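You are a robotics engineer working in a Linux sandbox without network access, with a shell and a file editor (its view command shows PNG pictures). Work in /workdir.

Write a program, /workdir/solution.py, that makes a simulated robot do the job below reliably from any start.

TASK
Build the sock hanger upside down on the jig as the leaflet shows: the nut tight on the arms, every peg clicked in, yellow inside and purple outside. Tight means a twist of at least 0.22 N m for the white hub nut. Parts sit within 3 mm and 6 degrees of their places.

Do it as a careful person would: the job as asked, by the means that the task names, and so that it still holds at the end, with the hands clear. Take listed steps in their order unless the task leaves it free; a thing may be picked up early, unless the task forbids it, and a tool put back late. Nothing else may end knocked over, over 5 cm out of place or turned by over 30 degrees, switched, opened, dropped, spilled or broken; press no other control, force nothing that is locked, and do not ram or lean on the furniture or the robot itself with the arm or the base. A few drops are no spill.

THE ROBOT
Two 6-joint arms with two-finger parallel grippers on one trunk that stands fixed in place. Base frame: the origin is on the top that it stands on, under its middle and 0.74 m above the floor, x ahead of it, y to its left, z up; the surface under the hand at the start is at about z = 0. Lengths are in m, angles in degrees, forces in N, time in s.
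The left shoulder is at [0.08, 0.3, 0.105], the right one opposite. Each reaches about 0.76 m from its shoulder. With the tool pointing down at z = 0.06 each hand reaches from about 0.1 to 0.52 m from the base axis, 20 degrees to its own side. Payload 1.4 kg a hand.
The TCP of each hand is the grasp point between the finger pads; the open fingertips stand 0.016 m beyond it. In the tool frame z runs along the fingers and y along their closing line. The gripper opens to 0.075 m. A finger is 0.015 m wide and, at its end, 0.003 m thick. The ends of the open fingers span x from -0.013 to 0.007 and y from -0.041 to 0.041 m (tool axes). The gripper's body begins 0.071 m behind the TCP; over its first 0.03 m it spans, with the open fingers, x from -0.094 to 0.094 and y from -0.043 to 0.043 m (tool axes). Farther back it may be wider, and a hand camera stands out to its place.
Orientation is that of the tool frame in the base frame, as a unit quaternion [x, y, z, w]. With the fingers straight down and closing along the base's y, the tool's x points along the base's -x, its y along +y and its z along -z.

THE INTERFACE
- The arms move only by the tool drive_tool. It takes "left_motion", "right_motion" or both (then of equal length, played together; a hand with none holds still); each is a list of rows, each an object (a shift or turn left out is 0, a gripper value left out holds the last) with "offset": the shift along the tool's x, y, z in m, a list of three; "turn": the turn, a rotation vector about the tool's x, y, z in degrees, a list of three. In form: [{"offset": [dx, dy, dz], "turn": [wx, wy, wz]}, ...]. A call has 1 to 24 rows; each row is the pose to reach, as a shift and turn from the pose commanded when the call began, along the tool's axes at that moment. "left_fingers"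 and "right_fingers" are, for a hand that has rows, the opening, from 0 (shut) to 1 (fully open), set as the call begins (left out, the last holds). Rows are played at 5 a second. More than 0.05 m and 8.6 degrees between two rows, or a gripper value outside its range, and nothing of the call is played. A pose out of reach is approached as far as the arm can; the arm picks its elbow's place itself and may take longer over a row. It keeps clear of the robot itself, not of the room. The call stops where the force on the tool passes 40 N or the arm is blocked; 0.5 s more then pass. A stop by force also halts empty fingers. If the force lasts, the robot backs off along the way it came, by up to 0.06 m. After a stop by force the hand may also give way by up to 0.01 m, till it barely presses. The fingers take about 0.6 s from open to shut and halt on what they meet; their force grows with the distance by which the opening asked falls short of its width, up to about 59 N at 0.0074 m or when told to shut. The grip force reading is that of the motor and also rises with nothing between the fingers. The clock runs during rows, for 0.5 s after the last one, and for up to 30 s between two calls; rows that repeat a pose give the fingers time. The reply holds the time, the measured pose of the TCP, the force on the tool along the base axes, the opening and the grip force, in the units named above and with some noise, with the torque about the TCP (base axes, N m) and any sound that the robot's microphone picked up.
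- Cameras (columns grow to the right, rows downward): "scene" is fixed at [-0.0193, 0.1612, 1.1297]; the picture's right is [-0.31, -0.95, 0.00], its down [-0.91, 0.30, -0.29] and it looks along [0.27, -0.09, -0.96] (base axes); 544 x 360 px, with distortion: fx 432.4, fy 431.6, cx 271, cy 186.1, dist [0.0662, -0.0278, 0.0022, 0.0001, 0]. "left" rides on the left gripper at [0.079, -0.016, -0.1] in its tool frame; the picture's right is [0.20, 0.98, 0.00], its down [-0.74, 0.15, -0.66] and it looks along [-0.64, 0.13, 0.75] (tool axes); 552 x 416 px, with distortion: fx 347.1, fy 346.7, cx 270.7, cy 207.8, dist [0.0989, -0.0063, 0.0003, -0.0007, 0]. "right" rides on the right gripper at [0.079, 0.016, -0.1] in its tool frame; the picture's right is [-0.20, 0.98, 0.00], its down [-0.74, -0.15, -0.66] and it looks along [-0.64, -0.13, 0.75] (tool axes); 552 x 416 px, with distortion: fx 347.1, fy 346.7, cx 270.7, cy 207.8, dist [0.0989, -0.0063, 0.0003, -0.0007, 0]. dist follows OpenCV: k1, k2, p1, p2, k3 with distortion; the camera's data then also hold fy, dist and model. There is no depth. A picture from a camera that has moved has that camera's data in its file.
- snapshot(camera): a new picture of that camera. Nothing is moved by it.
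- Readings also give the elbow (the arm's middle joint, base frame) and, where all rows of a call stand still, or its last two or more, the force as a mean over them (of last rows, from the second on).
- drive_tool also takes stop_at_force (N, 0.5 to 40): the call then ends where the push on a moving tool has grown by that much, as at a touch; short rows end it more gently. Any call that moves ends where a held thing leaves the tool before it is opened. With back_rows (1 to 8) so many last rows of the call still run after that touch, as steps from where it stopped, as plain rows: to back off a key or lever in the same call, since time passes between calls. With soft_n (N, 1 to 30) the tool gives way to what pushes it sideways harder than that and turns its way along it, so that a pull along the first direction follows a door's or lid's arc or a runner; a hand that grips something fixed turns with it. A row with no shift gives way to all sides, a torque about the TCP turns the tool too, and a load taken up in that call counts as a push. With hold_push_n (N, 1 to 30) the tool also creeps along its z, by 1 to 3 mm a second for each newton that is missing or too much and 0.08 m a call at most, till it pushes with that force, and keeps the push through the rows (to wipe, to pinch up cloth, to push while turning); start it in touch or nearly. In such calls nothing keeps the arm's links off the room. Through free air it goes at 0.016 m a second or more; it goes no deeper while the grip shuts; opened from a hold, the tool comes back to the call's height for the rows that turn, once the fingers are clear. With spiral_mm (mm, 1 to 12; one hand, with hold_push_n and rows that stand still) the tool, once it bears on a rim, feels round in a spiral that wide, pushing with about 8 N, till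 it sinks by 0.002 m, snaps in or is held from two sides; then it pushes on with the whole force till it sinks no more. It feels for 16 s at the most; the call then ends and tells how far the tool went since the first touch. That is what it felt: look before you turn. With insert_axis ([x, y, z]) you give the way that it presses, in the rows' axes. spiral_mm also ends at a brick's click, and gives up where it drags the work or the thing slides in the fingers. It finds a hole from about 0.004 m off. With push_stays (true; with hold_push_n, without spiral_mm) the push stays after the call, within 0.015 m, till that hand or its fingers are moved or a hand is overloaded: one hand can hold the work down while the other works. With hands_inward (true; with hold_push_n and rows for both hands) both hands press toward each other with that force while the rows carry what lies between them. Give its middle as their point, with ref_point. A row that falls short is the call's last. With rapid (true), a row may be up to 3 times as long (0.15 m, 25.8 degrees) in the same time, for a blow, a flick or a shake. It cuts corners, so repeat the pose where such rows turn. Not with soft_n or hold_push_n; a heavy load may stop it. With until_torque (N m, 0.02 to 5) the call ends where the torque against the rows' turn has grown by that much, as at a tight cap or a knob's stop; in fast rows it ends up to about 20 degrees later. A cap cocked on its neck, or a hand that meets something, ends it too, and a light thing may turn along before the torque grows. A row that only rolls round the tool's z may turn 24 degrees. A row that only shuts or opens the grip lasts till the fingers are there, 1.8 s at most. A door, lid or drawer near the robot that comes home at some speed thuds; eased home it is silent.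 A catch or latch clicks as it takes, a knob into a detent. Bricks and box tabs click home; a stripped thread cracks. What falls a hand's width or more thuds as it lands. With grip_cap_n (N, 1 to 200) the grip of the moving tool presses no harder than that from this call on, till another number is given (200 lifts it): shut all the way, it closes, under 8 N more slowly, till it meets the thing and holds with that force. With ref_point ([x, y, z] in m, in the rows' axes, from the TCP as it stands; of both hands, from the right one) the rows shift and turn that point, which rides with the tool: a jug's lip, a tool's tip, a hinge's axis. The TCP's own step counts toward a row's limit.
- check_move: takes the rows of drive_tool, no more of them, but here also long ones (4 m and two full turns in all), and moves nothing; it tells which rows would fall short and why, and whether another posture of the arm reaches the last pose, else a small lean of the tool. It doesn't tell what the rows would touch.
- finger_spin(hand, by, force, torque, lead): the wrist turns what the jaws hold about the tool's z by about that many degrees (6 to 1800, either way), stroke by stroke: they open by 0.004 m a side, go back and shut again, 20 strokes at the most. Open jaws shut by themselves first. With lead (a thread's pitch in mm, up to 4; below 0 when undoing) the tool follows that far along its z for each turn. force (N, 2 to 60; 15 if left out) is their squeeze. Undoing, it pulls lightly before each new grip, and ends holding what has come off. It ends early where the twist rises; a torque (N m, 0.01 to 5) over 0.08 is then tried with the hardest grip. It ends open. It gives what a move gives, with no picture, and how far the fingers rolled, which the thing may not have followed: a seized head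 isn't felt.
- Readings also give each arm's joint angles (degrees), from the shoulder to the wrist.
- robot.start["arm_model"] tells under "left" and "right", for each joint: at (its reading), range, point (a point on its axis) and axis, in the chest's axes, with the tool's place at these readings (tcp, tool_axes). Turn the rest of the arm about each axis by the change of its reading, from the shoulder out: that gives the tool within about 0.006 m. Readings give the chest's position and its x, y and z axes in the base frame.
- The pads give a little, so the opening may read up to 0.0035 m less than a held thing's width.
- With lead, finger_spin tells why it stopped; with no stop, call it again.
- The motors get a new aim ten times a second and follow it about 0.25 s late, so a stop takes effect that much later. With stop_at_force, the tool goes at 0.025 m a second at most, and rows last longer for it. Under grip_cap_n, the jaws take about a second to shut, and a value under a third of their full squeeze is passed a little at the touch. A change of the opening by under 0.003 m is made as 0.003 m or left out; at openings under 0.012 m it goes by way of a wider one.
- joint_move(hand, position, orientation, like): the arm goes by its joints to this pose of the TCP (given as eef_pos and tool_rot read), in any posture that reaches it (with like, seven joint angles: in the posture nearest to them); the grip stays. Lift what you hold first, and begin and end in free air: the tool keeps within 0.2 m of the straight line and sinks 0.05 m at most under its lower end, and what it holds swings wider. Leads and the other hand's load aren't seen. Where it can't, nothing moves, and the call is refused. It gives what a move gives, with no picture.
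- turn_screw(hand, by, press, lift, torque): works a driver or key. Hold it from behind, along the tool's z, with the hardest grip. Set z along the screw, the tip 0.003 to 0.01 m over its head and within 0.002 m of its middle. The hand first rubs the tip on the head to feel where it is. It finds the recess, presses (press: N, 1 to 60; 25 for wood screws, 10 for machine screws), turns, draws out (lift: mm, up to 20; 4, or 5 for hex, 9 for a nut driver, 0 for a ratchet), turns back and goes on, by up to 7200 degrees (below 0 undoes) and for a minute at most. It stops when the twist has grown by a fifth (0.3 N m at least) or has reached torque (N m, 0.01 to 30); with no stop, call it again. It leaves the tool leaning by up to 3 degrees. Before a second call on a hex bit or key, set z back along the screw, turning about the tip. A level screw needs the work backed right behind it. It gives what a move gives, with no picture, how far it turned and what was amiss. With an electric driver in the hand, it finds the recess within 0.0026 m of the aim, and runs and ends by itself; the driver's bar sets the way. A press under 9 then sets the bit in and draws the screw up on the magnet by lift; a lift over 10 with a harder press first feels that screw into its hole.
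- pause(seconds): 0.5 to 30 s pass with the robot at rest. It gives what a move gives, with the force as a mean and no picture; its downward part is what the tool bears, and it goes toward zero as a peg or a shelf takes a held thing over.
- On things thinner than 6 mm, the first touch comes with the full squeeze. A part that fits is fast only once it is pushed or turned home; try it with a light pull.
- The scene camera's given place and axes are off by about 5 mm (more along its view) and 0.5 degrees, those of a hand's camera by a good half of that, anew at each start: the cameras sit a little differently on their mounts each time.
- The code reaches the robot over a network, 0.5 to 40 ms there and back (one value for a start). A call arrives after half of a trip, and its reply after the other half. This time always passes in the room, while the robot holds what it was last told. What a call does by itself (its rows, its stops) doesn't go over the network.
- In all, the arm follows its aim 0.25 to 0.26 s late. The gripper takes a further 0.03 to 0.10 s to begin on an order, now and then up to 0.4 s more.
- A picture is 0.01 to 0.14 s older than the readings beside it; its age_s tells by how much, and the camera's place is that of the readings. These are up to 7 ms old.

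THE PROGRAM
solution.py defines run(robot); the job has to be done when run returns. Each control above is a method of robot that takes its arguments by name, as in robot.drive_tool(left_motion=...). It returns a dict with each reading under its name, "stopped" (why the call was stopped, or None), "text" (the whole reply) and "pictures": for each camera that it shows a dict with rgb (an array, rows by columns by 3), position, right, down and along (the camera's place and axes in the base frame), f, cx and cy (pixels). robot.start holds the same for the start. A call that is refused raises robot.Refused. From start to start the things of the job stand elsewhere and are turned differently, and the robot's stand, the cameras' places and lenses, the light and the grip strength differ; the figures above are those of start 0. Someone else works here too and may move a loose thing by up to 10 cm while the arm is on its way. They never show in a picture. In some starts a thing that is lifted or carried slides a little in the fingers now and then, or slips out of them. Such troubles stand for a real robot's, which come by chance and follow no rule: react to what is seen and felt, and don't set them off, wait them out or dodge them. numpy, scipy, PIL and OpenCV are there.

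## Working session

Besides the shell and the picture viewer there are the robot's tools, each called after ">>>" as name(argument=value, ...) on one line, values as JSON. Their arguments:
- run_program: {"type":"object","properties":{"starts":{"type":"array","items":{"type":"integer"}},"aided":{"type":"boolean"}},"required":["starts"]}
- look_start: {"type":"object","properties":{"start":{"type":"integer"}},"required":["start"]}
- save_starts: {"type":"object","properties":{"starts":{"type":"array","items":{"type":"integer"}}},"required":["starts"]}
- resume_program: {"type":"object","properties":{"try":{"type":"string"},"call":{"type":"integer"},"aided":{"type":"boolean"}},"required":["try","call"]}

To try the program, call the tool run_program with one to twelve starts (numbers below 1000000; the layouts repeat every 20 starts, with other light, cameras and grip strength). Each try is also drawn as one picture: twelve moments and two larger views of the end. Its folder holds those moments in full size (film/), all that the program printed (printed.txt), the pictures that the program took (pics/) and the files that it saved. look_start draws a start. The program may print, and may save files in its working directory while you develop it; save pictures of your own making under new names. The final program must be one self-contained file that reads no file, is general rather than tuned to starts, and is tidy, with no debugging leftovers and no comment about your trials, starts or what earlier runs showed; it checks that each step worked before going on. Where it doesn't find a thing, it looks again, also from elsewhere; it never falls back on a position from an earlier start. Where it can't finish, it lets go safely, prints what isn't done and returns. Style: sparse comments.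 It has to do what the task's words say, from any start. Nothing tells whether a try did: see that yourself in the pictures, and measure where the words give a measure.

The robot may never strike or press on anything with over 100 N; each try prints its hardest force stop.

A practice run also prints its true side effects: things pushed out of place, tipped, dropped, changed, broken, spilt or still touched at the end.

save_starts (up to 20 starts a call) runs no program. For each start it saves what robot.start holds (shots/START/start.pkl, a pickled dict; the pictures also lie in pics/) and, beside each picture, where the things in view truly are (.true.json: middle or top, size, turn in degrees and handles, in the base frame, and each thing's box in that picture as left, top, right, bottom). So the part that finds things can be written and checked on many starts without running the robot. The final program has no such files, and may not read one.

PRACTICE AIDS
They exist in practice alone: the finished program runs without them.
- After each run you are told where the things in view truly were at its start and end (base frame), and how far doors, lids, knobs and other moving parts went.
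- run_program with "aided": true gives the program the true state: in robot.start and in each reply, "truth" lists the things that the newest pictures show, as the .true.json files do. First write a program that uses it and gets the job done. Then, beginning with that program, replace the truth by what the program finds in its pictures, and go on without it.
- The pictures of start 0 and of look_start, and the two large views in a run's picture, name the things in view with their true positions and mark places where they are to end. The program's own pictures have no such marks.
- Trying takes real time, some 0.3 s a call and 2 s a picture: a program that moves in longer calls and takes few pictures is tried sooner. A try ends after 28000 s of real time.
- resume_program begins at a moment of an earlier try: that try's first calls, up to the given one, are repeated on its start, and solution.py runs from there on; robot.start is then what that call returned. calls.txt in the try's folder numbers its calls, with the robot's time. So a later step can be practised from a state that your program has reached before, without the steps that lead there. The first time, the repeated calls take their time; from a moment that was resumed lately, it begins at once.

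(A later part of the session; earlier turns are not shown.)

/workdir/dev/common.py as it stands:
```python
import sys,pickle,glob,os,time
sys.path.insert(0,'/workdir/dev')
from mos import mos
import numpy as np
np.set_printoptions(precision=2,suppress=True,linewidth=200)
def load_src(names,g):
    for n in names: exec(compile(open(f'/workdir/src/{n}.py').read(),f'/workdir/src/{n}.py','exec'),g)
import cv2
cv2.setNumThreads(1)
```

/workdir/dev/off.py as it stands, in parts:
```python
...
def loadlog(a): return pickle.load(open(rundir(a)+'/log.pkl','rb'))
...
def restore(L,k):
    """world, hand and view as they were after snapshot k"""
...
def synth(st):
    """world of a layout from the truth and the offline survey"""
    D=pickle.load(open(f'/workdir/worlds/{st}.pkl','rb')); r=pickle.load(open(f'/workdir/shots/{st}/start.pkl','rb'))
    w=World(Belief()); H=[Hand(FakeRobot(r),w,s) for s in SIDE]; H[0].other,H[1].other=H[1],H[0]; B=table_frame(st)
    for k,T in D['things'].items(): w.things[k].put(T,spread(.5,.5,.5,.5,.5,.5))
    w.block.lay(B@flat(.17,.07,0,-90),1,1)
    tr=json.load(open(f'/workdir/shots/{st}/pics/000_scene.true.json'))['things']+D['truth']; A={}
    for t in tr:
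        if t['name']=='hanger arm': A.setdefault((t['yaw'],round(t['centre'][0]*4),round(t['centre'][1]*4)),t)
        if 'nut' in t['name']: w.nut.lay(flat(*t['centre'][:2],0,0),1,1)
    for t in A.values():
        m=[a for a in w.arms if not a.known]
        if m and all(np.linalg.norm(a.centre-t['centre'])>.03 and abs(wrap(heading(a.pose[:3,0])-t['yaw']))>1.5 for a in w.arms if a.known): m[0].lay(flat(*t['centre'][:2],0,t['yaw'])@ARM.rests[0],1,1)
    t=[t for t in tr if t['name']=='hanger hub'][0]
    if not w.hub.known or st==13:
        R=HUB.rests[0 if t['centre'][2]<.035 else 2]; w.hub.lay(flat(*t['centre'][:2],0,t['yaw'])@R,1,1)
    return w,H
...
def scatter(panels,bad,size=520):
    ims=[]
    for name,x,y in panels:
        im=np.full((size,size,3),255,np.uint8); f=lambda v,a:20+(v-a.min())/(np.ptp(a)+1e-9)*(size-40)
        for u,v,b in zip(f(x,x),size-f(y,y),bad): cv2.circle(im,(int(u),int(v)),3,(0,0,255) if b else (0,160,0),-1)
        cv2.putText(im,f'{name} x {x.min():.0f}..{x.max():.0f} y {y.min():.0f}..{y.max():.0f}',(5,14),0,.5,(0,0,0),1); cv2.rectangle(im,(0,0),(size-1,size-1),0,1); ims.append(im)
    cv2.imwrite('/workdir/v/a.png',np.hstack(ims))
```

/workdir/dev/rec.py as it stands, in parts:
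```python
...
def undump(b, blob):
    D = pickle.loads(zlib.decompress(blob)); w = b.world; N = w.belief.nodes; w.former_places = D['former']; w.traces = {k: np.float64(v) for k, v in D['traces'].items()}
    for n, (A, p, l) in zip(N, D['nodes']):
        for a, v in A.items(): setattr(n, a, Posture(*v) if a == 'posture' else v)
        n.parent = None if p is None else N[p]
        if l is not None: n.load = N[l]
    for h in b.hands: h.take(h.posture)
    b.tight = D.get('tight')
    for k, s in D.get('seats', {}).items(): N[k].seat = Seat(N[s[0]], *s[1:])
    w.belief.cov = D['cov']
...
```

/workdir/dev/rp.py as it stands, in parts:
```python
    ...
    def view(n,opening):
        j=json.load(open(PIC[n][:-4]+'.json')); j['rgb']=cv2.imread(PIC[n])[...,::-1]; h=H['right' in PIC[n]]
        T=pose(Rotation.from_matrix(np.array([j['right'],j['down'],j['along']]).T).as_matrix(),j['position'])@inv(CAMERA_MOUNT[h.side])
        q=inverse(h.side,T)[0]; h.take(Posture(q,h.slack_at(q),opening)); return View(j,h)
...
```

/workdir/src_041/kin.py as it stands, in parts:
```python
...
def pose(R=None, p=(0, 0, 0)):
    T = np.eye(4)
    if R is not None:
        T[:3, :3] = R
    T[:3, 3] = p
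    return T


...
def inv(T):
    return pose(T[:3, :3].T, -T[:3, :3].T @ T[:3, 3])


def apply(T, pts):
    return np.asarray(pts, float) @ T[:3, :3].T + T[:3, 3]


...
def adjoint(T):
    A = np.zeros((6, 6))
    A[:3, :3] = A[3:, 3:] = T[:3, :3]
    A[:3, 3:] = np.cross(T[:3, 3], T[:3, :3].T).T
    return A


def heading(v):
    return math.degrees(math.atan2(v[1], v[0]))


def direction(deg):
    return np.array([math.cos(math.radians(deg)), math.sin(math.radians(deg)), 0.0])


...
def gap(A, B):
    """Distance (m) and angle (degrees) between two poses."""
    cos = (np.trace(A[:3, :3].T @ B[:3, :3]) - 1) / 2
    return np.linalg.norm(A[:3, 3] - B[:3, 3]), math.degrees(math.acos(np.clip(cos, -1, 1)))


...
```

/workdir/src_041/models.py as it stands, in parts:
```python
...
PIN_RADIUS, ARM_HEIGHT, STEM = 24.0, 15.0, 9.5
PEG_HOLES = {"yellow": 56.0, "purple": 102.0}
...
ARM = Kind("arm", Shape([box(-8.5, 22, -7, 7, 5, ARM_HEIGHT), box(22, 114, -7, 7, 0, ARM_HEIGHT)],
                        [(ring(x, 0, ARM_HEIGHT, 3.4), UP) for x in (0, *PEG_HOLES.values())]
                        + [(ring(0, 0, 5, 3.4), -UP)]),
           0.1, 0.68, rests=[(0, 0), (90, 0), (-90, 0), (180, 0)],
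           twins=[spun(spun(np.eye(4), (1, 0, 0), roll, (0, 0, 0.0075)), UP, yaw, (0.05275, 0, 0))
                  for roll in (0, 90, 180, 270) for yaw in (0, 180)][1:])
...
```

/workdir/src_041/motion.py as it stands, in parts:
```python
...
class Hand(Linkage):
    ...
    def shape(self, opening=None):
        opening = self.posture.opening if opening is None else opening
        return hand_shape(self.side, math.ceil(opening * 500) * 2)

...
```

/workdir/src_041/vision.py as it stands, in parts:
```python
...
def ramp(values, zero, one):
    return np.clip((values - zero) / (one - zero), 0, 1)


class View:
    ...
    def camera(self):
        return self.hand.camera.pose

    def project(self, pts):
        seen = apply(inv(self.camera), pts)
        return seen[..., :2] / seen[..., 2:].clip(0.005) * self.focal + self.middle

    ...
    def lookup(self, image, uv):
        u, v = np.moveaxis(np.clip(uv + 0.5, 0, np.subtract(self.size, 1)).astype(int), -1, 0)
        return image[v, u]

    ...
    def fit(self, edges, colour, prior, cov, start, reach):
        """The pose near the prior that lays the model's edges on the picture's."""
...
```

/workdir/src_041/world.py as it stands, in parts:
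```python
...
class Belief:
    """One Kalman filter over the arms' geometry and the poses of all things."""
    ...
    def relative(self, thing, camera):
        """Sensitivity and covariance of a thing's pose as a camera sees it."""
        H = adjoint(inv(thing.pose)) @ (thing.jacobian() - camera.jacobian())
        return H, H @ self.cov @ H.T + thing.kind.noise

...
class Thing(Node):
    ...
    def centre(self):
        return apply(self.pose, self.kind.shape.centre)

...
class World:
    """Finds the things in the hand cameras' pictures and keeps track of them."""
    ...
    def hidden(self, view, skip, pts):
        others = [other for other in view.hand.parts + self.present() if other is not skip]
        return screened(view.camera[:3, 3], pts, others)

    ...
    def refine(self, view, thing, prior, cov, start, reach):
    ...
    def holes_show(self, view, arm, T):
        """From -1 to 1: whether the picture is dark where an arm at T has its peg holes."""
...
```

```bash
cd /workdir/dev; cat > r4.py <<'E'
from off import *
L=loadlog('041:149')
for k in list(range(329,400))+list(range(550,570))+list(range(716,736))+list(range(888,903)):
    e=L[k]; st=e.get('state')
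    if not st: continue
    tr=[t for t in e['r'].get('truth') or [] if t['name']=='hanger arm' and t['centre'][0]<.58 and t['centre'][2]<.04]
    w=World(Belief()); idx=[w.things.index(a) for a in w.arms]
    bel=[(apply(T,ARM.shape.centre),T) for i,T in st['things'].items() if i in idx]
    bel=[(np.round(c[:2],3).tolist(),round(heading(T[:3,0])),round(T[2,2],1)) for c,T in bel if c[0]<.58 and c[2]<.04]
    print(k,e['kw']['camera'][0],[(t['centre'][:2],t['yaw'],t['tilt']) for t in tr],bel)
E
python3 r4.py | sed 's/np.float64//g'; sed -n 385,640p ../src/world.py
```

```text
329 l [([0.533, 0.587], 167.0, 0), ([0.218, -0.208], 120.0, 0), ([0.335, 0.501], 108.0, 0)] [([0.34, 0.501], 108, (1.0)), ([0.219, -0.209], 120, (1.0)), ([0.538, 0.586], 166, (1.0))]
336 r [([0.533, 0.587], 167.0, 0), ([0.218, -0.208], 120.0, 0), ([0.335, 0.501], 108.0, 0)] [([0.34, 0.501], 108, (1.0)), ([0.219, -0.208], 120, (1.0)), ([0.538, 0.586], 166, (1.0))]
341 r [([0.533, 0.587], 167.0, 0), ([0.307, -0.243], 123.0, 0), ([0.335, 0.501], 108.0, 0)] [([0.34, 0.501], 108, (1.0)), ([0.538, 0.586], 166, (1.0))]
346 r [([0.533, 0.587], 167.0, 0), ([0.307, -0.243], 123.0, 0), ([0.335, 0.501], 108.0, 0)] [([0.34, 0.501], 108, (1.0)), ([0.538, 0.586], 166, (1.0))]
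353 l [([0.533, 0.587], 167.0, 0), ([0.307, -0.243], 123.0, 0), ([0.335, 0.501], 108.0, 0)] [([0.34, 0.501], 108, (1.0)), ([0.538, 0.586], 166, (1.0))]
358 r [([0.533, 0.587], 167.0, 0), ([0.307, -0.243], 123.0, 0), ([0.335, 0.501], 108.0, 0)] [([0.34, 0.501], 108, (1.0)), ([0.304, -0.237], -57, (1.0)), ([0.538, 0.586], 166, (1.0))]
364 l [([0.533, 0.587], 167.0, 0), ([0.307, -0.243], 123.0, 0), ([0.335, 0.501], 108.0, 0)] [([0.34, 0.501], 108, (1.0)), ([0.304, -0.237], -57, (1.0)), ([0.538, 0.586], 166, (1.0))]
368 l [([0.533, 0.587], 167.0, 0), ([0.307, -0.243], 123.0, 0), ([0.335, 0.501], 108.0, 0)] [([0.34, 0.501], 108, (1.0)), ([0.304, -0.237], 123, (-1.0)), ([0.538, 0.586], 166, (1.0))]
375 r [([0.533, 0.587], 167.0, 0), ([0.307, -0.243], 123.0, 0), ([0.335, 0.501], 108.0, 0)] [([0.34, 0.501], 108, (1.0)), ([0.304, -0.237], 123, (-1.0)), ([0.538, 0.586], 166, (1.0))]
379 r [([0.533, 0.587], 167.0, 0), ([0.307, -0.243], 123.0, 0), ([0.335, 0.501], 108.0, 0)] [([0.34, 0.501], 108, (1.0)), ([0.304, -0.237], -57, (1.0)), ([0.538, 0.586], 166, (1.0))]
387 l [([0.533, 0.587], 167.0, 0), ([0.307, -0.243], 123.0, 0), ([0.335, 0.501], 108.0, 0)] [([0.34, 0.501], 108, (1.0)), ([0.304, -0.237], -57, (1.0)), ([0.538, 0.586], 166, (1.0))]
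391 l [([0.533, 0.587], 167.0, 0), ([0.307, -0.243], 123.0, 0), ([0.335, 0.501], 108.0, 0)] [([0.34, 0.501], 108, (1.0)), ([0.304, -0.237], -57, (1.0)), ([0.538, 0.586], 166, (1.0))]
393 l [([0.533, 0.587], 167.0, 0), ([0.307, -0.243], 123.0, 0), ([0.335, 0.501], 108.0, 0)] [([0.34, 0.501], 108, (1.0)), ([0.304, -0.237], -57, (1.0)), ([0.538, 0.586], 166, (1.0))]
399 l [([0.533, 0.587], 167.0, 0), ([0.307, -0.24], 123.0, 1), ([0.335, 0.501], 108.0, 0)] [([0.34, 0.501], 108, (1.0)), ([0.308, -0.238], -57, (1.0)), ([0.538, 0.586], 166, (1.0))]
554 l [([0.533, 0.587], 167.0, 0), ([0.534, 0.497], -149.0, 0), ([0.335, 0.501], 108.0, 0)] [([0.34, 0.501], 108, (1.0)), ([0.535, 0.495], 30, (1.0)), ([0.538, 0.586], 166, (1.0))]
558 l [([0.533, 0.587], 167.0, 0), ([0.534, 0.497], -149.0, 0), ([0.335, 0.501], 108.0, 0)] [([0.339, 0.501], 108, (1.0)), ([0.538, 0.496], 30, (1.0)), ([0.538, 0.587], 166, (1.0))]
562 l [([0.533, 0.587], 167.0, 0), ([0.534, 0.497], -149.0, 0), ([0.335, 0.501], 108.0, 0)] [([0.339, 0.501], 108, (1.0)), ([0.538, 0.496], 30, (1.0)), ([0.538, 0.587], 166, (1.0))]
564 l [([0.533, 0.587], 167.0, 0), ([0.534, 0.497], -149.0, 0), ([0.335, 0.501], 108.0, 0)] [([0.339, 0.501], 108, (1.0)), ([0.538, 0.496], 30, (1.0)), ([0.538, 0.587], 166, (1.0))]
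720 l [([0.533, 0.587], 167.0, 0), ([0.248, -0.151], 120.0, 0), ([0.335, 0.501], 108.0, 0)] [([0.339, 0.501], 108, (1.0)), ([0.25, -0.15], -60, (1.0)), ([0.538, 0.587], 166, (1.0))]
724 l [([0.533, 0.587], 167.0, 0), ([0.248, -0.151], 120.0, 0), ([0.335, 0.501], 108.0, 0)] [([0.339, 0.501], 108, (1.0)), ([0.249, -0.15], -60, (1.0)), ([0.538, 0.587], 166, (1.0))]
728 l [([0.533, 0.587], 167.0, 0), ([0.248, -0.151], 120.0, 0), ([0.335, 0.501], 108.0, 0)] [([0.339, 0.501], 108, (1.0)), ([0.25, -0.15], -60, (1.0)), ([0.538, 0.587], 166, (1.0))]
730 l [([0.533, 0.587], 167.0, 0), ([0.248, -0.151], 120.0, 0), ([0.335, 0.501], 108.0, 0)] [([0.339, 0.501], 108, (1.0)), ([0.25, -0.15], -60, (1.0)), ([0.538, 0.587], 166, (1.0))]
891 l [([0.533, 0.587], 167.0, 0), ([0.516, 0.465], -150.0, 0), ([0.335, 0.501], 108.0, 0)] [([0.339, 0.502], 108, (1.0)), ([0.52, 0.465], 30, (1.0)), ([0.538, 0.587], 166, (1.0))]
895 l [([0.533, 0.587], 167.0, 0), ([0.516, 0.465], -150.0, 0), ([0.335, 0.501], 108.0, 0)] [([0.339, 0.502], 108, (1.0)), ([0.52, 0.465], 30, (1.0)), ([0.538, 0.587], 166, (1.0))]
899 l [([0.533, 0.587], 167.0, 0), ([0.516, 0.465], -150.0, 0), ([0.335, 0.501], 108.0, 0)] [([0.339, 0.502], 108, (1.0)), ([0.52, 0.465], -150, (1.0)), ([0.538, 0.587], 166, (1.0))]
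        if surprise > 30:
            thing.unsettle(1.0)
            view.hand.doubt(0.03)
            return None
        self.belief.update(H, cov, fit.step, fit.cov)
        thing.seen_in, thing.share = view, share
        return True

    def holes_show(self, view, arm, T):
        """From -1 to 1: whether the picture is dark where an arm at T has its peg holes."""
        pts = apply(T, np.divide([(x + aside, 0, ARM_HEIGHT) for aside in (0, -6, 6)
                                  for x in PEG_HOLES.values()], 1000))
        uv = view.project(pts)
        shown = view.lookup(view.inside & ~view.gripper, uv) & ~self.hidden(view, arm, pts)
        hole, *beside = view.lookup(view.image[..., 1], uv).reshape(3, -1)
        dark = ramp(hole / np.minimum(*beside), 0.95, 0.85)
        return np.mean((2 * dark - 1) * shown.reshape(3, -1).all(0))

    def identify(self, view, thing):
        """Switch to a look-alike pose of the thing where that explains more of the view."""
        cov = self.belief.relative(thing, view.hand.camera)[1]
        twins, merits = [np.eye(4), *thing.kind.twins], []
        stands = [s for s in (self.jig, self.block) if s.known and thing.kind is HUB
                  and thing.pose[2, 2] > 0.9 and gap(s.pose, thing.pose)[0] < 0.1]
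        for twin in twins:
            T, A = thing.pose @ twin, adjoint(inv(twin))
            fit, _ = self.refine(view, thing, T, A @ cov @ A.T, T, 4)
            bonus = 0.05 * T[2, 2]
            if fit and thing.kind is ARM and T[2, 2] > 0.9:
                bonus += 0.4 * self.holes_show(view, thing, fit.pose)
            merit = fit.count * (fit.score - 0.45 + bonus) if fit else 0.0
            merits.append(merit + sum(50 * abs(s.pose[:3, 0] @ T[:3, 0]) for s in stands))
        merits[0] += 0.5
        thing.relabel(twins[np.argmax(merits)])

    def observe(self, view):
        for thing in self.present() * 2:
            if thing.known and thing.seen_in is not view and self.track(view, thing):
                clear = thing.share ** 2 * view.pixels_per_metre(thing.centre)
                needed = 0.7 if thing.kind is ARM and thing.pose[2, 2] < 0.9 else 1.1
                if thing.kind.twins and not thing.parent and clear > needed * thing.clearest:
                    thing.clearest = max(clear, thing.clearest)
                    self.identify(view, thing)
                if thing.loose and self._doubled(thing):
                    note("doubled", thing)  # DEV
                    thing.forget()

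    def _doubled(self, thing):
        """Whether a thing has been mistaken for another of its kind."""
        others = [t for t in self.present() if t.kind is thing.kind and t is not thing]
        return any(t.kind.shape.distance(apply(inv(t.pose), [thing.centre]))[0] < 0.0005
                   for t in others)

    def cover(self, view, thing):
        """Share of a thing's expected silhouette that has its colour, if that can be seen."""
        uv = np.argwhere(view.silhouette([thing], 0))[::7, ::-1]
        if len(uv) < 25 or np.linalg.norm(thing.centre - view.camera[:3, 3]) > 0.4:
            return None
        depth = apply(inv(view.camera), thing.centre)[2] + 0.5 * thing.kind.shape.radius
        rays = np.column_stack([(uv - view.middle) / view.focal, np.ones(len(uv))])
        pts, floor = apply(view.camera, rays * depth), self.support(thing.centre) + 0.003
        pts = np.where(pts[:, 2:] < floor, view.ground(uv, floor), pts)
        shown = view.lookup(view.inside, uv) & ~self.hidden(view, thing, pts)
        shown &= view.lookup(view.colours["black"], uv) < 0.5
        framed = view.lookup(view.inside, view.project(apply(thing.pose, thing.kind.shape.probes)))
        if depth < 0.05 or shown.mean() < 0.6 or framed.mean() < 0.5:
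            return None
        return view.lookup(view.colours[thing.colour], uv[shown]).mean()

    def check_slip(self, view, part):
        """Start afresh on a held part's pose where another one explains the view better."""
        T, tool = part.pose, view.hand.pose
        earlier, part.held_in = part.held_in, view
        if earlier and view.repeats(earlier, part):
            return
        note("changed", bool(earlier))  # DEV
        cov, A = self.belief.relative(part, view.hand.camera)[1], adjoint(inv(T) @ tool)
        stay, _ = self.refine(view, part, T, cov, T, 7)
        if stay is None or self.obscured(view.hand, tool) > 0.3:
            part.held_in = earlier
            return
        best = stay._replace(score=stay.score + 0.09)
        astray = stay.score < 0.3 * part.kind.score
        roll = spread(0, 0, 0, 0, 0, 12 * (astray and part.kind is HUB))
        for slip, reach in itertools.product(SLIPS + SWIVELS if astray else SLIPS, (7, 20)):
            for yaw in (0, 20, -20) if roll.any() else (0,):
                start = tool @ slip @ part.local @ flat(0, 0, 0, yaw)
                fit, _ = self.refine(view, part, start, cov + A @ SLIP @ A.T + roll, start, reach)
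                if fit and fit.score > best.score and fit.count > (0.6 - astray / 5) * stay.count:
                    best = fit
            if reach > 7 and best.score > 1.1 * part.kind.score:
                break
        moved = (np.array(gap(best.pose, stay.pose)) > (0.001, 1.5)).any()
        if moved and best.score > (0.6 if astray else 0.85) * part.kind.score:
            note("slip", stay.score, best.score, gap(best.pose, T))  # DEV
            part.local = inv(tool) @ best.pose
            part.loosen((A @ SLIP @ A.T + roll) / 4)

    def touch(self, part, holder, rise):
        """A held part was felt to be higher than thought: it lies nearer to the camera."""
        eye = apply(inv(part.pose), part.parent.camera.pose[:3, 3])
        doubt = np.r_[0.005 * unit(eye), 0, 0, 0]
        part.loosen(np.outer(doubt, doubt) + spread(0, 0, 0, 1, 1, 0))
        H, cov = self.belief.relative(part, holder)
        gain = cov[2] / (cov[2, 2] + 0.0002 ** 2)
        self.belief.update(H, cov, gain * rise, cov - np.outer(gain, cov[2]))
        note("touch", rise)  # DEV

    def obscured(self, hand, tool):
        """Share of a hand's load that other things would hide from its camera."""
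        pts = apply(tool @ hand.load.local, hand.load.kind.shape.probes[::3])
        eye = (tool @ hand.camera.local)[:3, 3]
        others = [thing for thing in self.present() if thing is not hand.load]
        return np.average(screened(eye, pts, others), weights=np.square(pts - eye).sum(1) ** -2)

    def update(self, view):
        """Take in a new view: measure what is known, drop what has gone, find what is missing."""
        for part in self.parts:
            if part.parent is view.hand:
                self.check_slip(view, part)
        self.observe(view)
        for part in self.parts:
            if part.known and part.seen_in is not view and part.loose:
                cover = self.cover(view, part)
                if cover is not None and cover < 0.25:
                    note("gone", part, cover)  # DEV
                    self.lose(part)
        self.discover(view, [*self.parts, self.block])
        if self.hub.loose and self.sunk(self.hub) and not self.block.known:
            self.locate_block([view])
        view.shed()

    def discover(self, view, things):
        """Try the missing ones of these things on the blobs that nothing known explains."""
        for colour in dict.fromkeys(thing.colour for thing in things if not thing.known):
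            alike = [t for t in self.present() if t.edge_colour == colour]
            coloured = view.colours[colour] * view.inside
            mask = coloured * ~view.silhouette(alike, 3)
            if colour == "white" and self.jig.known and self.leaflet.known:
                mask *= apply(inv(self.wall()), view.ground(np.indices(view.size).T, 0))[..., 0] < 0
            solid = cv2.morphologyEx(np.uint8(mask > 0.5), cv2.MORPH_OPEN, np.ones((3, 3)))
            count, labels = cv2.connectedComponents(cv2.dilate(solid, np.ones((5, 5))))
            areas = np.bincount(labels[solid > 0], minlength=count)
            hints = np.zeros(mask.shape)
            for label in [k for k in np.argsort(-areas)[:12] if areas[k] > 30]:
                blob = (labels == label) * mask
                missing = {t.kind: t for t in things if t.colour == colour and not t.known}
                guesses = [(*match, thing) for thing in missing.values()
                           for match in self._guess(view, thing, blob, coloured - mask)]
                if missing and not self._explain(view, guesses, blob.sum()):
                    hints[labels == label] = view.on_wood(labels == label) if guesses else -1
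            spots = self.spots().reshape(-1, 3)
            uv = view.project(spots)
            shown = view.lookup(view.inside & ~view.gripper, uv)
            shown[shown] = ~self.hidden(view, None, spots[shown])
            weight = shown * (0.06 / np.square(spots - view.camera[:3, 3]).sum(1)).clip(0, 1)
            self.traces[colour] += np.reshape([weight * view.lookup(hints, uv), weight],
                                              self.traces[colour].shape)

    def spots(self):
        return SPOTS + UP * (self.support(SPOTS) + LAYERS[:, None])[..., None]

    def lose(self, part):
        if part.known:
            part.last_place = part.centre
            part.forget()
            near = np.linalg.norm((SPOTS - part.last_place)[:, :2], axis=1) < 0.3
            self.traces[part.colour][..., near] = 0

    def likely_spot(self, part):
        """Where to look for a part: at unexplained colour, else where nobody has looked yet."""
        origin = self.jig.centre if part.last_place is None else part.last_place
        reach = 0.35 if part.last_place is None else 0.1
        prior = 0.12 / (1 + np.square((SPOTS - origin)[:, :2] / reach).sum(1))
        layers = 2 if part is self.hub else 1
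        hits, looks = self.traces[part.colour][:, :layers]
        chance, spots = (hits + prior) / (looks + 0.4), self.spots()[:layers]
        chance[1:] -= 0.3 + 10 * self.support(SPOTS)
        for thing in self.present():
            if thing.colour == part.colour and thing in self.parts:
                chance *= thing.kind.shape.distance(apply(inv(thing.pose), spots[0])) > 0.02
        chance *= ramp(STAND.distance(spots[0]), 0.005, 0.03) * ramp(SPOTS[:, 0], -0.1, 0.1)
        chance *= np.hypot(SPOTS[:, 0] - 0.06, abs(SPOTS[:, 1]) - 0.3) < 0.78
        chance *= abs(apply(inv(self.axes()), SPOTS)[:, 0] + 0.05) < 0.41
        if self.leaflet.known:
            x, y, _ = apply(inv(self.leaflet.pose), SPOTS).T
            chance *= (x < -0.01) | (abs(y) > 0.23)
        spot = spots.reshape(-1, 3)[chance.argmax()]
        near = np.exp(-np.square((spots - spot) / 0.06).sum(2))
        looks += near * (0.5 + 0.5 * looks)
        return spot

    def _explain(self, view, guesses, area):
        guesses = [g for g in guesses if g[0] > 0.25 * area and g[2] > 0.75 and g[3] > 0.7]
        guesses.sort(key=lambda guess: -guess[0])
        best = None
        for gain, T, _, _, thing in guesses[:6 + len(guesses) // 10]:
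            thing.lay(T, 5, 5)
            cov = self.belief.relative(thing, view.hand.camera)[1]
            fit, _ = self.refine(view, thing, T, cov, T, 8 if thing.edge_colour else 20)
            thing.forget()
            merit = fit.score / thing.kind.score + gain / area if fit else 0
            if fit and (best is None or merit > best[0]):
                best = merit, thing, T, fit.pose
        if best is None:
            return False
        _, thing, T, fitted = best
        centre, goal = (apply(U, thing.kind.marks.centre) for U in (T, fitted))
        axis = 2 if math.hypot(*T[:2, 2]) > 0.5 else 0
        T = spun(T, UP, heading(fitted[:3, axis]) - heading(T[:3, axis]), centre)
        if thing.kind is HUB:
            T = T @ flat(0, 0, 0, heading(T[:3, :3].T @ fitted[:3, 0]))
        thing.lay(shifted(T, view.ground(view.project(goal), centre[2]) - centre), 2, 2)
        self.identify(view, thing)
        thing.lay(thing.pose, 30, 6)
        least_share = 0.3 if thing is self.jig else 0.55
        if not self._unlikely(view, thing) and self.track(view, thing, least_share):
            note("found", view, thing)  # DEV
            return True
        thing.forget()
        return False

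    def _unlikely(self, view, thing):
        if thing.kind is PEG and self.sunk(thing) and self.off_hole(thing.centre) > 0.005:
            return True
        reach = 0.04 if thing.kind is ARM else 0.008
        return any(other is not thing and other.kind is thing.kind and other.seen_in is not view
                   and np.linalg.norm(other.centre - thing.centre) < reach
                   for other in self.present())

    def _guess(self, view, thing, blob, claimed):
        uv, area = np.argwhere(blob > 0.5).mean(0)[::-1], blob.sum()
        kind, floor = thing.kind, 0.0
        if thing in self.parts:
            floor = next(top for top in (JIG_TOP / 1000, TRAY_TOP / 1000, 0.0)
                         if not top or self.support(view.ground(uv, top + 0.01)) == top)
        patches = {}
        for rest in kind.rests:
            standing = kind in (HUB, PEG) and rest[2, 2] > 0.9
            holder = max(floor, BLOCK_TOP / 1000) if kind is HUB else TRAY_TOP / 1000
            rest = shifted(rest, UP * (holder if standing else floor))
            height = round(apply(rest, kind.marks.centre)[2], 3)
            spot = view.ground(uv, height)
            size = area / (kind.marks.radius * view.pixels_per_metre(spot)) ** 2
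            if not (0.02 < size < 4 and np.linalg.norm(spot - view.hand.foot) < 0.85):
                continue
            if standing and kind is PEG and self.off_hole(spot) > 0.012:
                continue
            if height not in patches:
                reach = 0.45 * kind.marks.radius * view.pixels_per_metre(spot)
                patches[height] = self.patch(view, thing, spot, reach, blob + claimed / 2)
            round_one = kind is NUT and abs(rest[2, 2]) > 0.9
            step = 360 if round_one else 15 if thing.colour == "white" else 6
            for yaw in range(0, kind.period, step):
                yield patches[height].match(kind.marks, flat(*spot[:2], 0, yaw) @ rest)
```

```bash
cd /workdir/dev; cat > r5.py <<'E'
from off import *
L=loadlog('041:149'); ims=[]
for k in (358,364,368,375,379,387,391,393,554):
    w,h,v=restore(L,k)
    arm=min((a for a in w.arms if a.known),key=lambda a:np.linalg.norm(a.centre[:2]-((.3,-.24) if k<500 else (.535,.495))))
    cov=w.belief.relative(arm,h.camera)[1]; out=[]
    for twin in [np.eye(4),*ARM.twins]:
        T,A=arm.pose@twin,adjoint(inv(twin)); fit,_=w.refine(v,arm,T,A@cov@A.T,T,4)
        if fit: out.append(f"{heading(T[:3,0]):.0f}/{T[2,2]:.0f}: n{fit.count:.0f} s{fit.score:.2f} h{w.holes_show(v,arm,fit.pose):.2f}")
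    print(k,' | '.join(out))
    uv=v.project(apply(arm.pose,ARM.shape.corners)); c=uv.mean(0); r=max(np.ptp(uv,axis=0).max()/2+15,50)
    im=cv2.getRectSubPix(np.uint8(v.image.clip(0,255))[...,::-1].copy(),(int(2*r),int(2*r)),tuple(map(float,c))); im=cv2.resize(im,(400,400),interpolation=cv2.INTER_CUBIC); cv2.putText(im,str(k),(5,20),0,.7,(0,0,255),2); ims.append(im)
cv2.imwrite('/workdir/v/a.png',np.vstack([np.hstack(ims[i:i+3]) for i in (0,3,6)]))
E
python3 r5.py; cat ../src/models.py | sed -n 1,90p
```

```text
358 -57/1: n198 s0.81 h0.50 | 123/1: n193 s0.85 h-0.50 | -57/-0: n195 s0.72 h-1.00 | 123/0: n176 s0.80 h-0.50 | -57/-1: n180 s0.71 h-1.00 | 123/-1: n185 s0.77 h-0.50 | -57/0: n187 s0.74 h-0.50 | 123/-0: n194 s0.77 h-0.50
364 -57/1: n225 s0.78 h0.00 | 123/1: n227 s0.74 h-1.00 | -57/-0: n204 s0.50 h0.00 | 123/0: n213 s0.48 h-0.00 | -57/-1: n213 s0.77 h-1.00 | 123/-1: n207 s0.76 h-1.00 | -57/0: n221 s0.50 h0.00 | 123/-0: n202 s0.48 h-1.00
368 123/-1: n211 s0.57 h-1.00 | -57/-1: n225 s0.55 h-1.00 | 123/-0: n228 s0.43 h-1.00 | -57/0: n217 s0.37 h-1.00 | 123/1: n229 s0.64 h1.00 | -57/1: n230 s0.62 h-1.00 | 123/0: n206 s0.47 h-1.00 | -57/-0: n234 s0.40 h0.50
375 123/-1: n199 s0.71 h-1.00 | -57/-1: n202 s0.70 h-1.00 | 123/-0: n210 s0.69 h-1.00 | -57/0: n196 s0.73 h-1.00 | 123/1: n215 s0.82 h-0.50 | -57/1: n217 s0.74 h0.00 | 123/0: n193 s0.77 h-0.50 | -57/-0: n221 s0.68 h-1.00
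379 -57/1: n252 s0.69 h0.00 | 123/1: n254 s0.65 h-1.00 | -57/0: n233 s0.41 h-0.14 | 123/-0: n239 s0.40 h-0.50 | -57/-1: n243 s0.63 h-1.00 | 123/-1: n230 s0.69 h-1.00 | -57/-0: n248 s0.43 h0.00 | 123/0: n228 s0.43 h-1.00
387 -57/1: n186 s0.78 h0.50 | 123/1: n187 s0.82 h-0.50 | -57/0: n170 s0.68 h-1.00 | 123/-0: n175 s0.71 h-0.50 | -57/-1: n165 s0.69 h-1.00 | 123/-1: n173 s0.69 h-0.50 | -57/-0: n184 s0.69 h-0.95 | 123/0: n174 s0.76 h-0.50
391 -57/1: n228 s0.60 h0.00 | 123/1: n230 s0.60 h-1.00 | -57/0: n230 s0.45 h-0.50 | 123/-0: n202 s0.48 h-1.00 | -57/-1: n224 s0.54 h-1.00 | 123/-1: n207 s0.58 h-1.00 | -57/-0: n214 s0.38 h-1.00 | 123/0: n225 s0.44 h-0.97
393 -57/1: n234 s0.59 h0.00 | 123/1: n233 s0.60 h0.00 | -57/0: n239 s0.43 h-1.00 | 123/-0: n205 s0.46 h-1.00 | -57/-1: n227 s0.48 h-1.00 | 123/-1: n214 s0.56 h-1.00 | -57/-0: n225 s0.32 h-1.00 | 123/0: n236 s0.42 h-1.00
554 30/1: n222 s0.66 h-1.00 | -150/1: n221 s0.81 h1.00 | 30/0: n220 s0.43 h0.00 | -150/-0: n194 s0.50 h-1.00 | 30/-1: n215 s0.46 h-1.00 | -150/-1: n203 s0.69 h-1.00 | 30/-0: n202 s0.46 h-1.00 | -150/0: n217 s0.41 h-0.50


# ------------------------------------------------------------------ models

JIG_TOP, TRAY_TOP, BLOCK_TOP = 70.0, 16.0, 64.0
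PIN_RADIUS, ARM_HEIGHT, STEM = 24.0, 15.0, 9.5
PEG_HOLES = {"yellow": 56.0, "purple": 102.0}
TRAY_HOLES = [(x, y, TRAY_TOP) for x in (-75, -25, 25, 75) for y in (-48, 0, 48)]
LEAFLET_FACE = pose(np.column_stack([(0, -1, 0), (0.5, 0, 0.866), (-0.866, 0, 0.5)]), (0, 0, 2))
LEAFLET_SHEET, LEAFLET_SQUARE = (-210, 210, 0, 297), (107, 197, 22, 106)

PEG_SOLIDS = [lathe([(6.2, 0), (6.2, 4)]), mirrored([(8.6, 8.2), (6.3, 42.5), (3.6, 52.3)], 11.8),
              lathe([(1.8, -STEM), (2.8, -8), (2.6, 8.2)], n=12)]
FINGER_RINGS = np.array([oblong(-6, 6.2, 0, 2.8, 15.9), oblong(-26.2, 6.5, 0, 7.4, -11),
                         oblong(-75.6, 6.3, 6, 24, -50.5), oblong(-95, 6, 7, 28, -62)])
FINGER_SOLIDS = [FINGER_RINGS[k:k + 2] for k in range(3)]


def hub_solids():
    solids = [lathe([(42, 0), (42, 4)], n=48), lathe([(7.7, 4), (7.7, 38.5), (5.8, 40.7)]),
              slab(46, 11.8, -9.4, 0)]
    wedge = np.array([[(28.1, -7.2, z), (38.8, -13.4, z), (38.8, 13.4, z), (28.1, 7.2, z)]
                      for z in (4, 11.1)])
    pin = lathe([(2.8, 4), (2.8, 12), (1.8, 13)], PIN_RADIUS, n=12)
    for k in range(6):
        solids += [wedge @ about(UP, 60 * k + 30).T, pin @ about(UP, 60 * k).T]
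    bends = np.radians(np.arange(0, 271, 30))
    hook = [(0, 0, -9)] + [(16 * math.sin(a), 0, 16 * math.cos(a) - 39) for a in bends]
    return solids + [rod(a, b, 2.7) for a, b in zip(hook, hook[1:])]


class Kind:
    """A sort of thing: its shape, the coloured marks it is found by and the ways it rests."""

    def __init__(self, name, shape, error, score, marks=None, rests=((0, 0),), period=360,
                 twins=(), play=(0, 0, 0, 0, 0, 0), fitted_above=-1.0, odd_rests=()):
        self.score = score
        self.name, self.shape, self.marks, self.period = name, shape, marks or shape, period
        self.twins, self.play, self.fitted_above = twins, spread(*play), fitted_above
        self.steady = [self.resting(*rest) for rest in rests]
        self.rests = self.steady + [self.resting(*rest) for rest in odd_rests]
        turn = math.degrees(error / 1000 / shape.radius)
        A = adjoint(pose(None, shape.centre))
        self.noise = A @ spread(error, error, error, turn, turn, turn) @ A.T

    def resting(self, tilt, roll):
        R = about((1, 0, 0), tilt) @ about(UP, roll)
        x, y, _ = R @ self.shape.centre
        return pose(R, (-x, -y, -(self.shape.corners @ R[2]).min() if tilt else 0.0))


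def spread(x, y, z, tilt_x, tilt_y, yaw):
    """Covariance of a pose from deviations in mm and degrees."""
    return np.diag(np.r_[np.array([x, y, z]) / 1000, np.radians([tilt_x, tilt_y, yaw])] ** 2)


def slotted(name, solids, length, width, top, error):
    slot = slab(length, width, top - 0.1, top)
    return Kind(name, Shape(solids, [(slot[1], UP)], 1.2), error, 0.78, Shape([slot]),
                period=180, fitted_above=0.05)


JIG = slotted("jig", [slab(290, 270, 58, JIG_TOP), box(100, 120, -125, 125, 0, 58),
                      box(-120, -100, -125, 125, 0, 58)], 47.2, 13.1, JIG_TOP, 0.3)
BLOCK = slotted("block", [slab(90, 60, 0, BLOCK_TOP)], 52, 16, BLOCK_TOP, 0.5)
TRAY = Kind("tray", Shape([slab(190, 132, 0, TRAY_TOP)], step=1.2), 0.5, 0.8,
            Shape([PEG_SOLIDS[1] + hole for hole in TRAY_HOLES], step=5), period=180,
            fitted_above=0.0155)
LEAFLET = Kind("leaflet", Shape([apply(LEAFLET_FACE, box(*LEAFLET_SHEET, -2, 0)),
                                 box(4, 150, -210, 210, 0, 1)],
                                [(apply(LEAFLET_FACE, oblong(*LEAFLET_SQUARE, 0)),
                                  LEAFLET_FACE[:3, 2])], 1.5), 3.0, 0.55, fitted_above=0.0015)
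HUB = Kind("hub", Shape(hub_solids()), 0.15, 0.55, play=(0.7, 0.7, 0.7, 2.5, 2.5, 10),
           rests=[(55, 10), (55, 170)] + [(139.5, roll) for roll in range(30, 360, 60)],
           odd_rests=[(0, 0)],
           twins=[flat(0, 0, 0, yaw) for yaw in range(60, 360, 60)])
ARM = Kind("arm", Shape([box(-8.5, 22, -7, 7, 5, ARM_HEIGHT), box(22, 114, -7, 7, 0, ARM_HEIGHT)],
                        [(ring(x, 0, ARM_HEIGHT, 3.4), UP) for x in (0, *PEG_HOLES.values())]
                        + [(ring(0, 0, 5, 3.4), -UP)]),
           0.1, 0.68, rests=[(0, 0), (90, 0), (-90, 0), (180, 0)],
           twins=[spun(spun(np.eye(4), (1, 0, 0), roll, (0, 0, 0.0075)), UP, yaw, (0.05275, 0, 0))
                  for roll in (0, 90, 180, 270) for yaw in (0, 180)][1:])
NUT = Kind("nut", Shape([lathe([(27, 0), (27, 3.7)], n=40), lathe([(17.2, 3.7), (17.2, 22)], n=32)],
                        [(ring(0, 0, 22, 8.3, 24), UP), (ring(0, 0, 0, 8.3, 24), -UP)]),
           0.15, 0.58, rests=[(0, 0), (118, 0), (180, 0)])
PEG = Kind("peg", Shape(PEG_SOLIDS), 0.25, 0.5, rests=[(90, 0), (94, 90)], odd_rests=[(0, 0)],
           play=(0.3, 0.3, 0, 1, 1, 3))
FINGERS = [Kind("finger", Shape([solid * (1, s, 1) for solid in FINGER_SOLIDS]), 0.3, 0.5,
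                fitted_above=-0.045) for s in (1, -1)]
RAIL = Kind("rail", Shape([box(-95, 7, -50, 50, -85, -59)], step=5), 1.0, 1.0)
```

View /workdir/v/a.png

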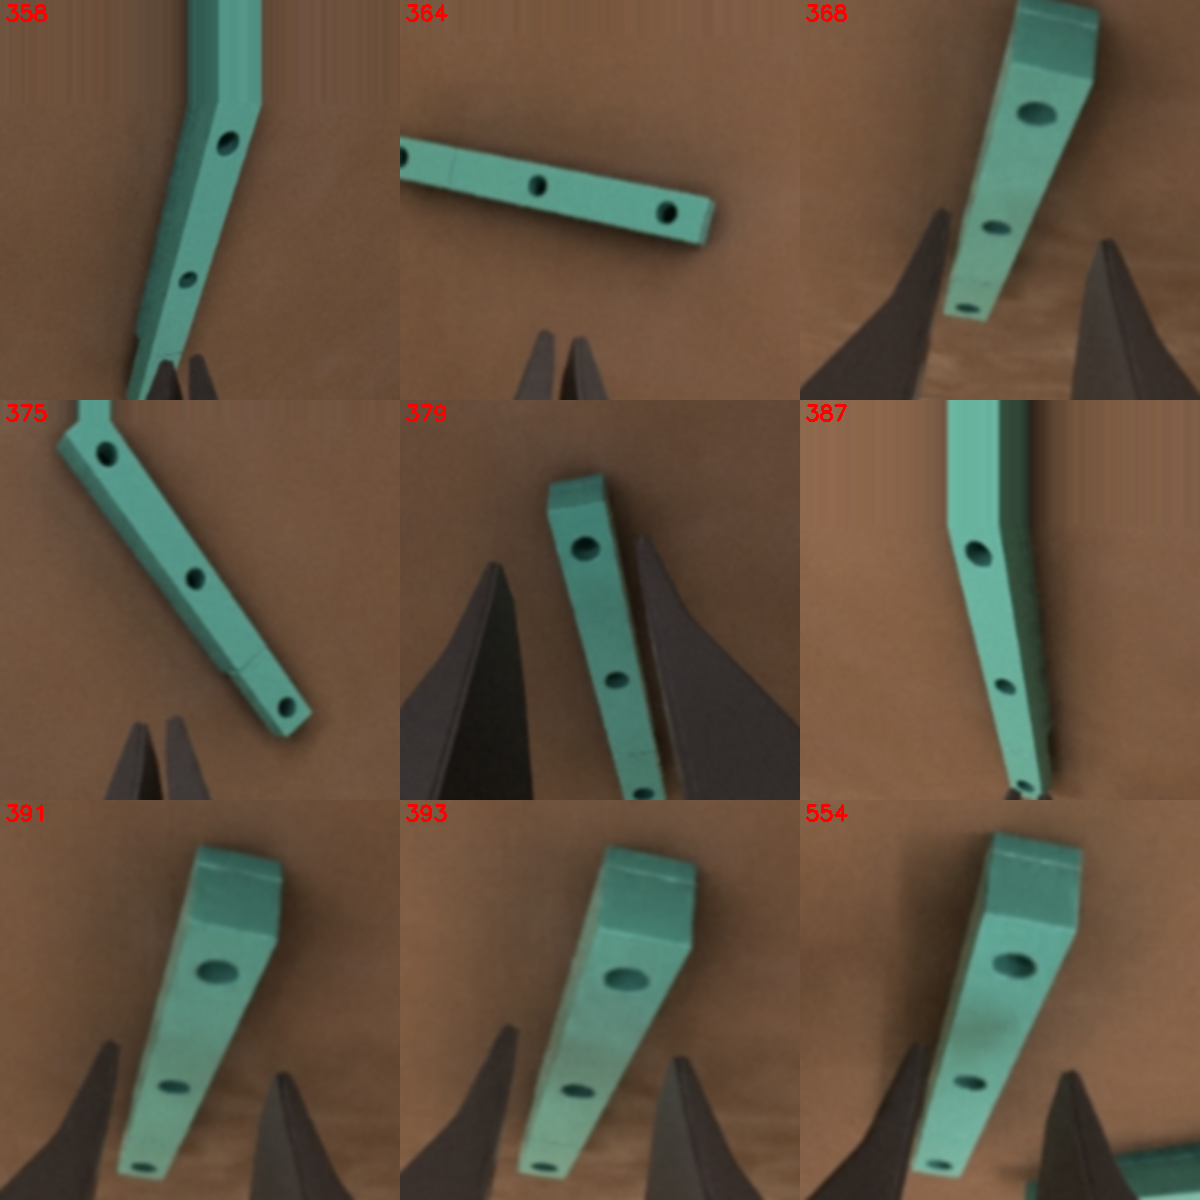

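```bash
cd /workdir/dev; sed -n 1,140p ../src/world.py | grep -n "def relabel" -B42 -A14; sed -n 362,392p ../src/world.py; cat > r6.py <<'E'
from off import *
def holes(self, view, arm, T):
    x = np.add.outer(np.add.outer((0, -6, 6), (0, *PEG_HOLES.values())), np.arange(-9, 10))
    pts = apply(T, np.divide([(v, 0, ARM_HEIGHT) for v in x.flat], 1000))
    uv = view.project(pts)
    shown = view.lookup(view.inside & ~view.gripper, uv) & ~self.hidden(view, arm, pts)
    hole, *beside = view.lookup(view.image[..., 1], uv).reshape(x.shape)
    dark = ramp(hole / np.minimum(*beside), 0.95, 0.85)
    return ((0.25, 0.5, 0.25) @ ((2 * dark - 1) * shown.reshape(x.shape).all(0))).max()
R=[]
for run in sys.argv[2:]:
    L=loadlog(run)
    for k,e in enumerate(L):
        if not e.get('state'): continue
        tr=[t for t in e['r'].get('truth') or [] if t['name']=='hanger arm']
        if sum(abs(t['centre'][2]-.078)<.002 for t in tr)>=6: break
        w,h,v=restore(L,k)
        for arm in w.arms:
            if not arm.known or np.linalg.norm(arm.centre-v.camera[:3,3])>.45 or not tr: continue
            t=min(tr,key=lambda t:np.linalg.norm(t['centre']-arm.centre))
            if np.linalg.norm(t['centre']-arm.centre)>.02 or abs(t['centre'][2]-.078)<.002: continue
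            if v.lookup(v.inside,v.project(apply(arm.pose,ARM.shape.probes))).mean()<.3: continue
            T=max((arm.pose@x for x in [np.eye(4),*ARM.twins]),key=lambda T:T[2,2]+T[:3,0]@direction(t['yaw']))
            R.append((int(run[4:]),k,t['tilt'],arm is h.load,np.linalg.norm(arm.centre-v.camera[:3,3]),holes(w,v,arm,T),holes(w,v,arm,T@ARM.twins[0]),gap(T,arm.pose)[1]))
np.save(sys.argv[1],R)
E
(timeout 560 python3 r6.py /tmp/h1.npy 041:149 041:140 041:143 030:118 & timeout 560 python3 r6.py /tmp/h2.npy 041:146 041:145 041:159 032:102 032:106; wait) 2>&1 | tail -5
```

```text
91-        self.belief.cov[self.slot, self.slot] += A @ cov @ A.T
92-
93-    def jacobian(self):
94-        J = self.parent.jacobian() if self.parent else np.zeros((6, len(self.belief.cov)))
95-        J[:, self.slot] = self.own_jacobian()
96-        return J
97-
98-    def own_jacobian(self):
99-        return adjoint(self.pose)
100-
101-    def correct(self, change):
102-        self.local = nudged(self.local, change)
103-
104-
105-class Thing(Node):
106-    def __init__(self, belief, kind, colour):
107-        super().__init__(belief)
108-        self.kind, self.colour = kind, colour
109-        self.edge_colour = colour if kind.marks is kind.shape else None
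110-        self.seen_in = self.held_in = self.seat = self.last_place = None
111-        self.share = self.clearest = 0.0
112-
113-    def __str__(self):
114-        return f"{self.colour} peg" if self.kind is PEG else self.kind.name
115-
116-    @property
117-    def centre(self):
118-        return apply(self.pose, self.kind.shape.centre)
119-
120-    @property
121-    def top(self):
122-        return np.append(self.centre[:2], apply(self.pose, self.kind.shape.corners)[:, 2].max())
123-
124-    @property
125-    def loose(self):
126-        return self.known and not self.seat and not isinstance(self.parent, Linkage)
127-
128-    def lay(self, T, shift, turn):
129-        """Take it to rest at T, give or take a shift (mm) and a turn on its support."""
130-        self.put(T, self.kind.play)
131-        self.loosen(spread(shift, shift, 0.1, 0.05, 0.05, turn), pose(None, self.centre))
132-
133:    def relabel(self, twin):
134-        A, cov = adjoint(inv(twin)), self.belief.cov
135-        self.local = self.local @ twin
136-        cov[self.slot] = A @ cov[self.slot]
137-        cov[:, self.slot] = cov[:, self.slot] @ A.T
138-
139-    def unsettle(self, shift):
140-        if isinstance(self.parent, Thing):
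        H, cov = self.belief.relative(thing, view.hand.camera)
        moves = [view.project(apply(nudged(T, d), probes[shown])) - uv[shown]
                 for d in np.linalg.cholesky(cov).T]
        doubt = min(2.5 * math.sqrt(np.square(moves).sum((0, 2)).mean()) + 1.5, 60)
        start, reach = T, doubt
        if kind is TRAY and doubt > 6 or (
                kind is PEG and doubt > 0.018 * view.pixels_per_metre(thing.centre)
                and isinstance(thing.parent, Thing)):
            return None
        if doubt > 9 and kind not in (*FINGERS, LEAFLET):
            patch = self.patch(view, thing, apply(T, kind.marks.centre), doubt)
            _, moved, share, cover = patch.match(kind.marks, T)
            if share > 0.6 and cover > 0.6:
                start, reach = moved, 6 + doubt / 5
            elif doubt > 18:
                return False if share > 0.8 and thing.edge_colour else None
        fit, share = self.refine(view, thing, T, cov, start, reach)
        if fit is None or share < least_share:
            return None
        surprise = fit.step @ np.linalg.solve(cov, fit.step)
        note("fit", view, thing, fit, share, doubt, surprise)  # DEV
        if fit.score < kind.score * (0.75 + 0.25 * ramp(doubt, 3, 10)):
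            return False if share > 0.7 else None
        if surprise > 30:
            thing.unsettle(1.0)
            view.hand.doubt(0.03)
            return None
        self.belief.update(H, cov, fit.step, fit.cov)
        thing.seen_in, thing.share = view, share
        return True
```

```bash
cd /workdir/dev; cat > r7.py <<'E'
import numpy as np
R=np.vstack([np.load(f'/tmp/h{i}.npy') for i in (1,2)]); np.set_printoptions(precision=2,suppress=True,linewidth=150)
bins=[-2,-.9,-.6,-.3,-.05,.05,.3,.6,.9,2.1]; print(bins)
for name,m in (('upright loose',(R[:,2]<10)&(R[:,3]==0)),('near',(R[:,2]<10)&(R[:,3]==0)&(R[:,4]<.26)),('upright held',(R[:,2]<10)&(R[:,3]==1)),('side',abs(R[:,2]-90)<10),('over',R[:,2]>170)):
    print(name,m.sum(),'right',np.histogram(R[m,5],bins)[0],'wrong',np.histogram(R[m,6],bins)[0],'diff',np.histogram(R[m,5]-R[m,6],bins)[0])
m=(R[:,2]<10)&(R[:,5]-R[:,6]<-.05); print(R[m][:20])
m=(R[:,2]<10)&(R[:,7]>90); print(m.sum(),np.histogram(R[m,5]-R[m,6],bins)[0]); print(R[m][:14])
E
python3 r7.py
```

```text
[-2, -0.9, -0.6, -0.3, -0.05, 0.05, 0.3, 0.6, 0.9, 2.1]
upright loose 913 right [  0   0   0   1 259 176  64 183 230] wrong [  0   0   1  11 463 365  71   2   0] diff [  0   0   0   1 471  29 162  75 175]
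near 372 right [  0   0   0   1  19  33  40 123 156] wrong [  0   0   0   6 160 158  46   2   0] diff [  0   0   0   1  77  15 106  58 115]
upright held 268 right [  0   0   0   0   0   5  42 157  64] wrong [  0   0   0   0  48 119  96   3   2] diff [ 0  0  0  0 41 67 91 34 35]
side 134 right [ 9 84 13  7 21  0  0  0  0] wrong [ 9 74 19  8 24  0  0  0  0] diff [ 0  5  4 18 95  6  6  0  0]
over 12 right [1 1 6 2 0 2 0 0 0] wrong [1 2 5 4 0 0 0 0 0] diff [0 0 0 0 8 1 3 0 0]
[[145.   157.     0.     0.     0.2    0.25   0.5    0.  ]]
130 [ 0  0  0  0 33 63 19  1 14]
[[149.   293.     0.     0.     0.25   0.75   0.25 180.  ]
 [149.   358.     0.     0.     0.21   0.75   0.5  180.  ]
 [149.   364.     0.     0.     0.25   1.     0.   180.  ]
 [149.   368.     0.     0.     0.18   1.     0.   180.  ]
 [149.   375.     0.     0.     0.25   1.     0.25 180.  ]
 [149.   379.     0.     0.     0.19   1.     0.   180.  ]
 [149.   387.     0.     0.     0.2    0.75   0.5  180.  ]
 [149.   391.     0.     0.     0.18   1.     0.   180.  ]
 [149.   393.     0.     0.     0.17   1.     0.   180.  ]
 [149.   399.     1.     1.     0.16   0.5    0.25 180.  ]
 [149.   402.     1.     1.     0.16   0.5    0.25 180.  ]
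 [149.   404.     1.     1.     0.16   0.5    0.5  180.  ]
 [149.   410.     1.     1.     0.16   0.5    0.5  180.  ]
 [149.   413.     1.     1.     0.16   0.5    0.5  180.  ]]
```

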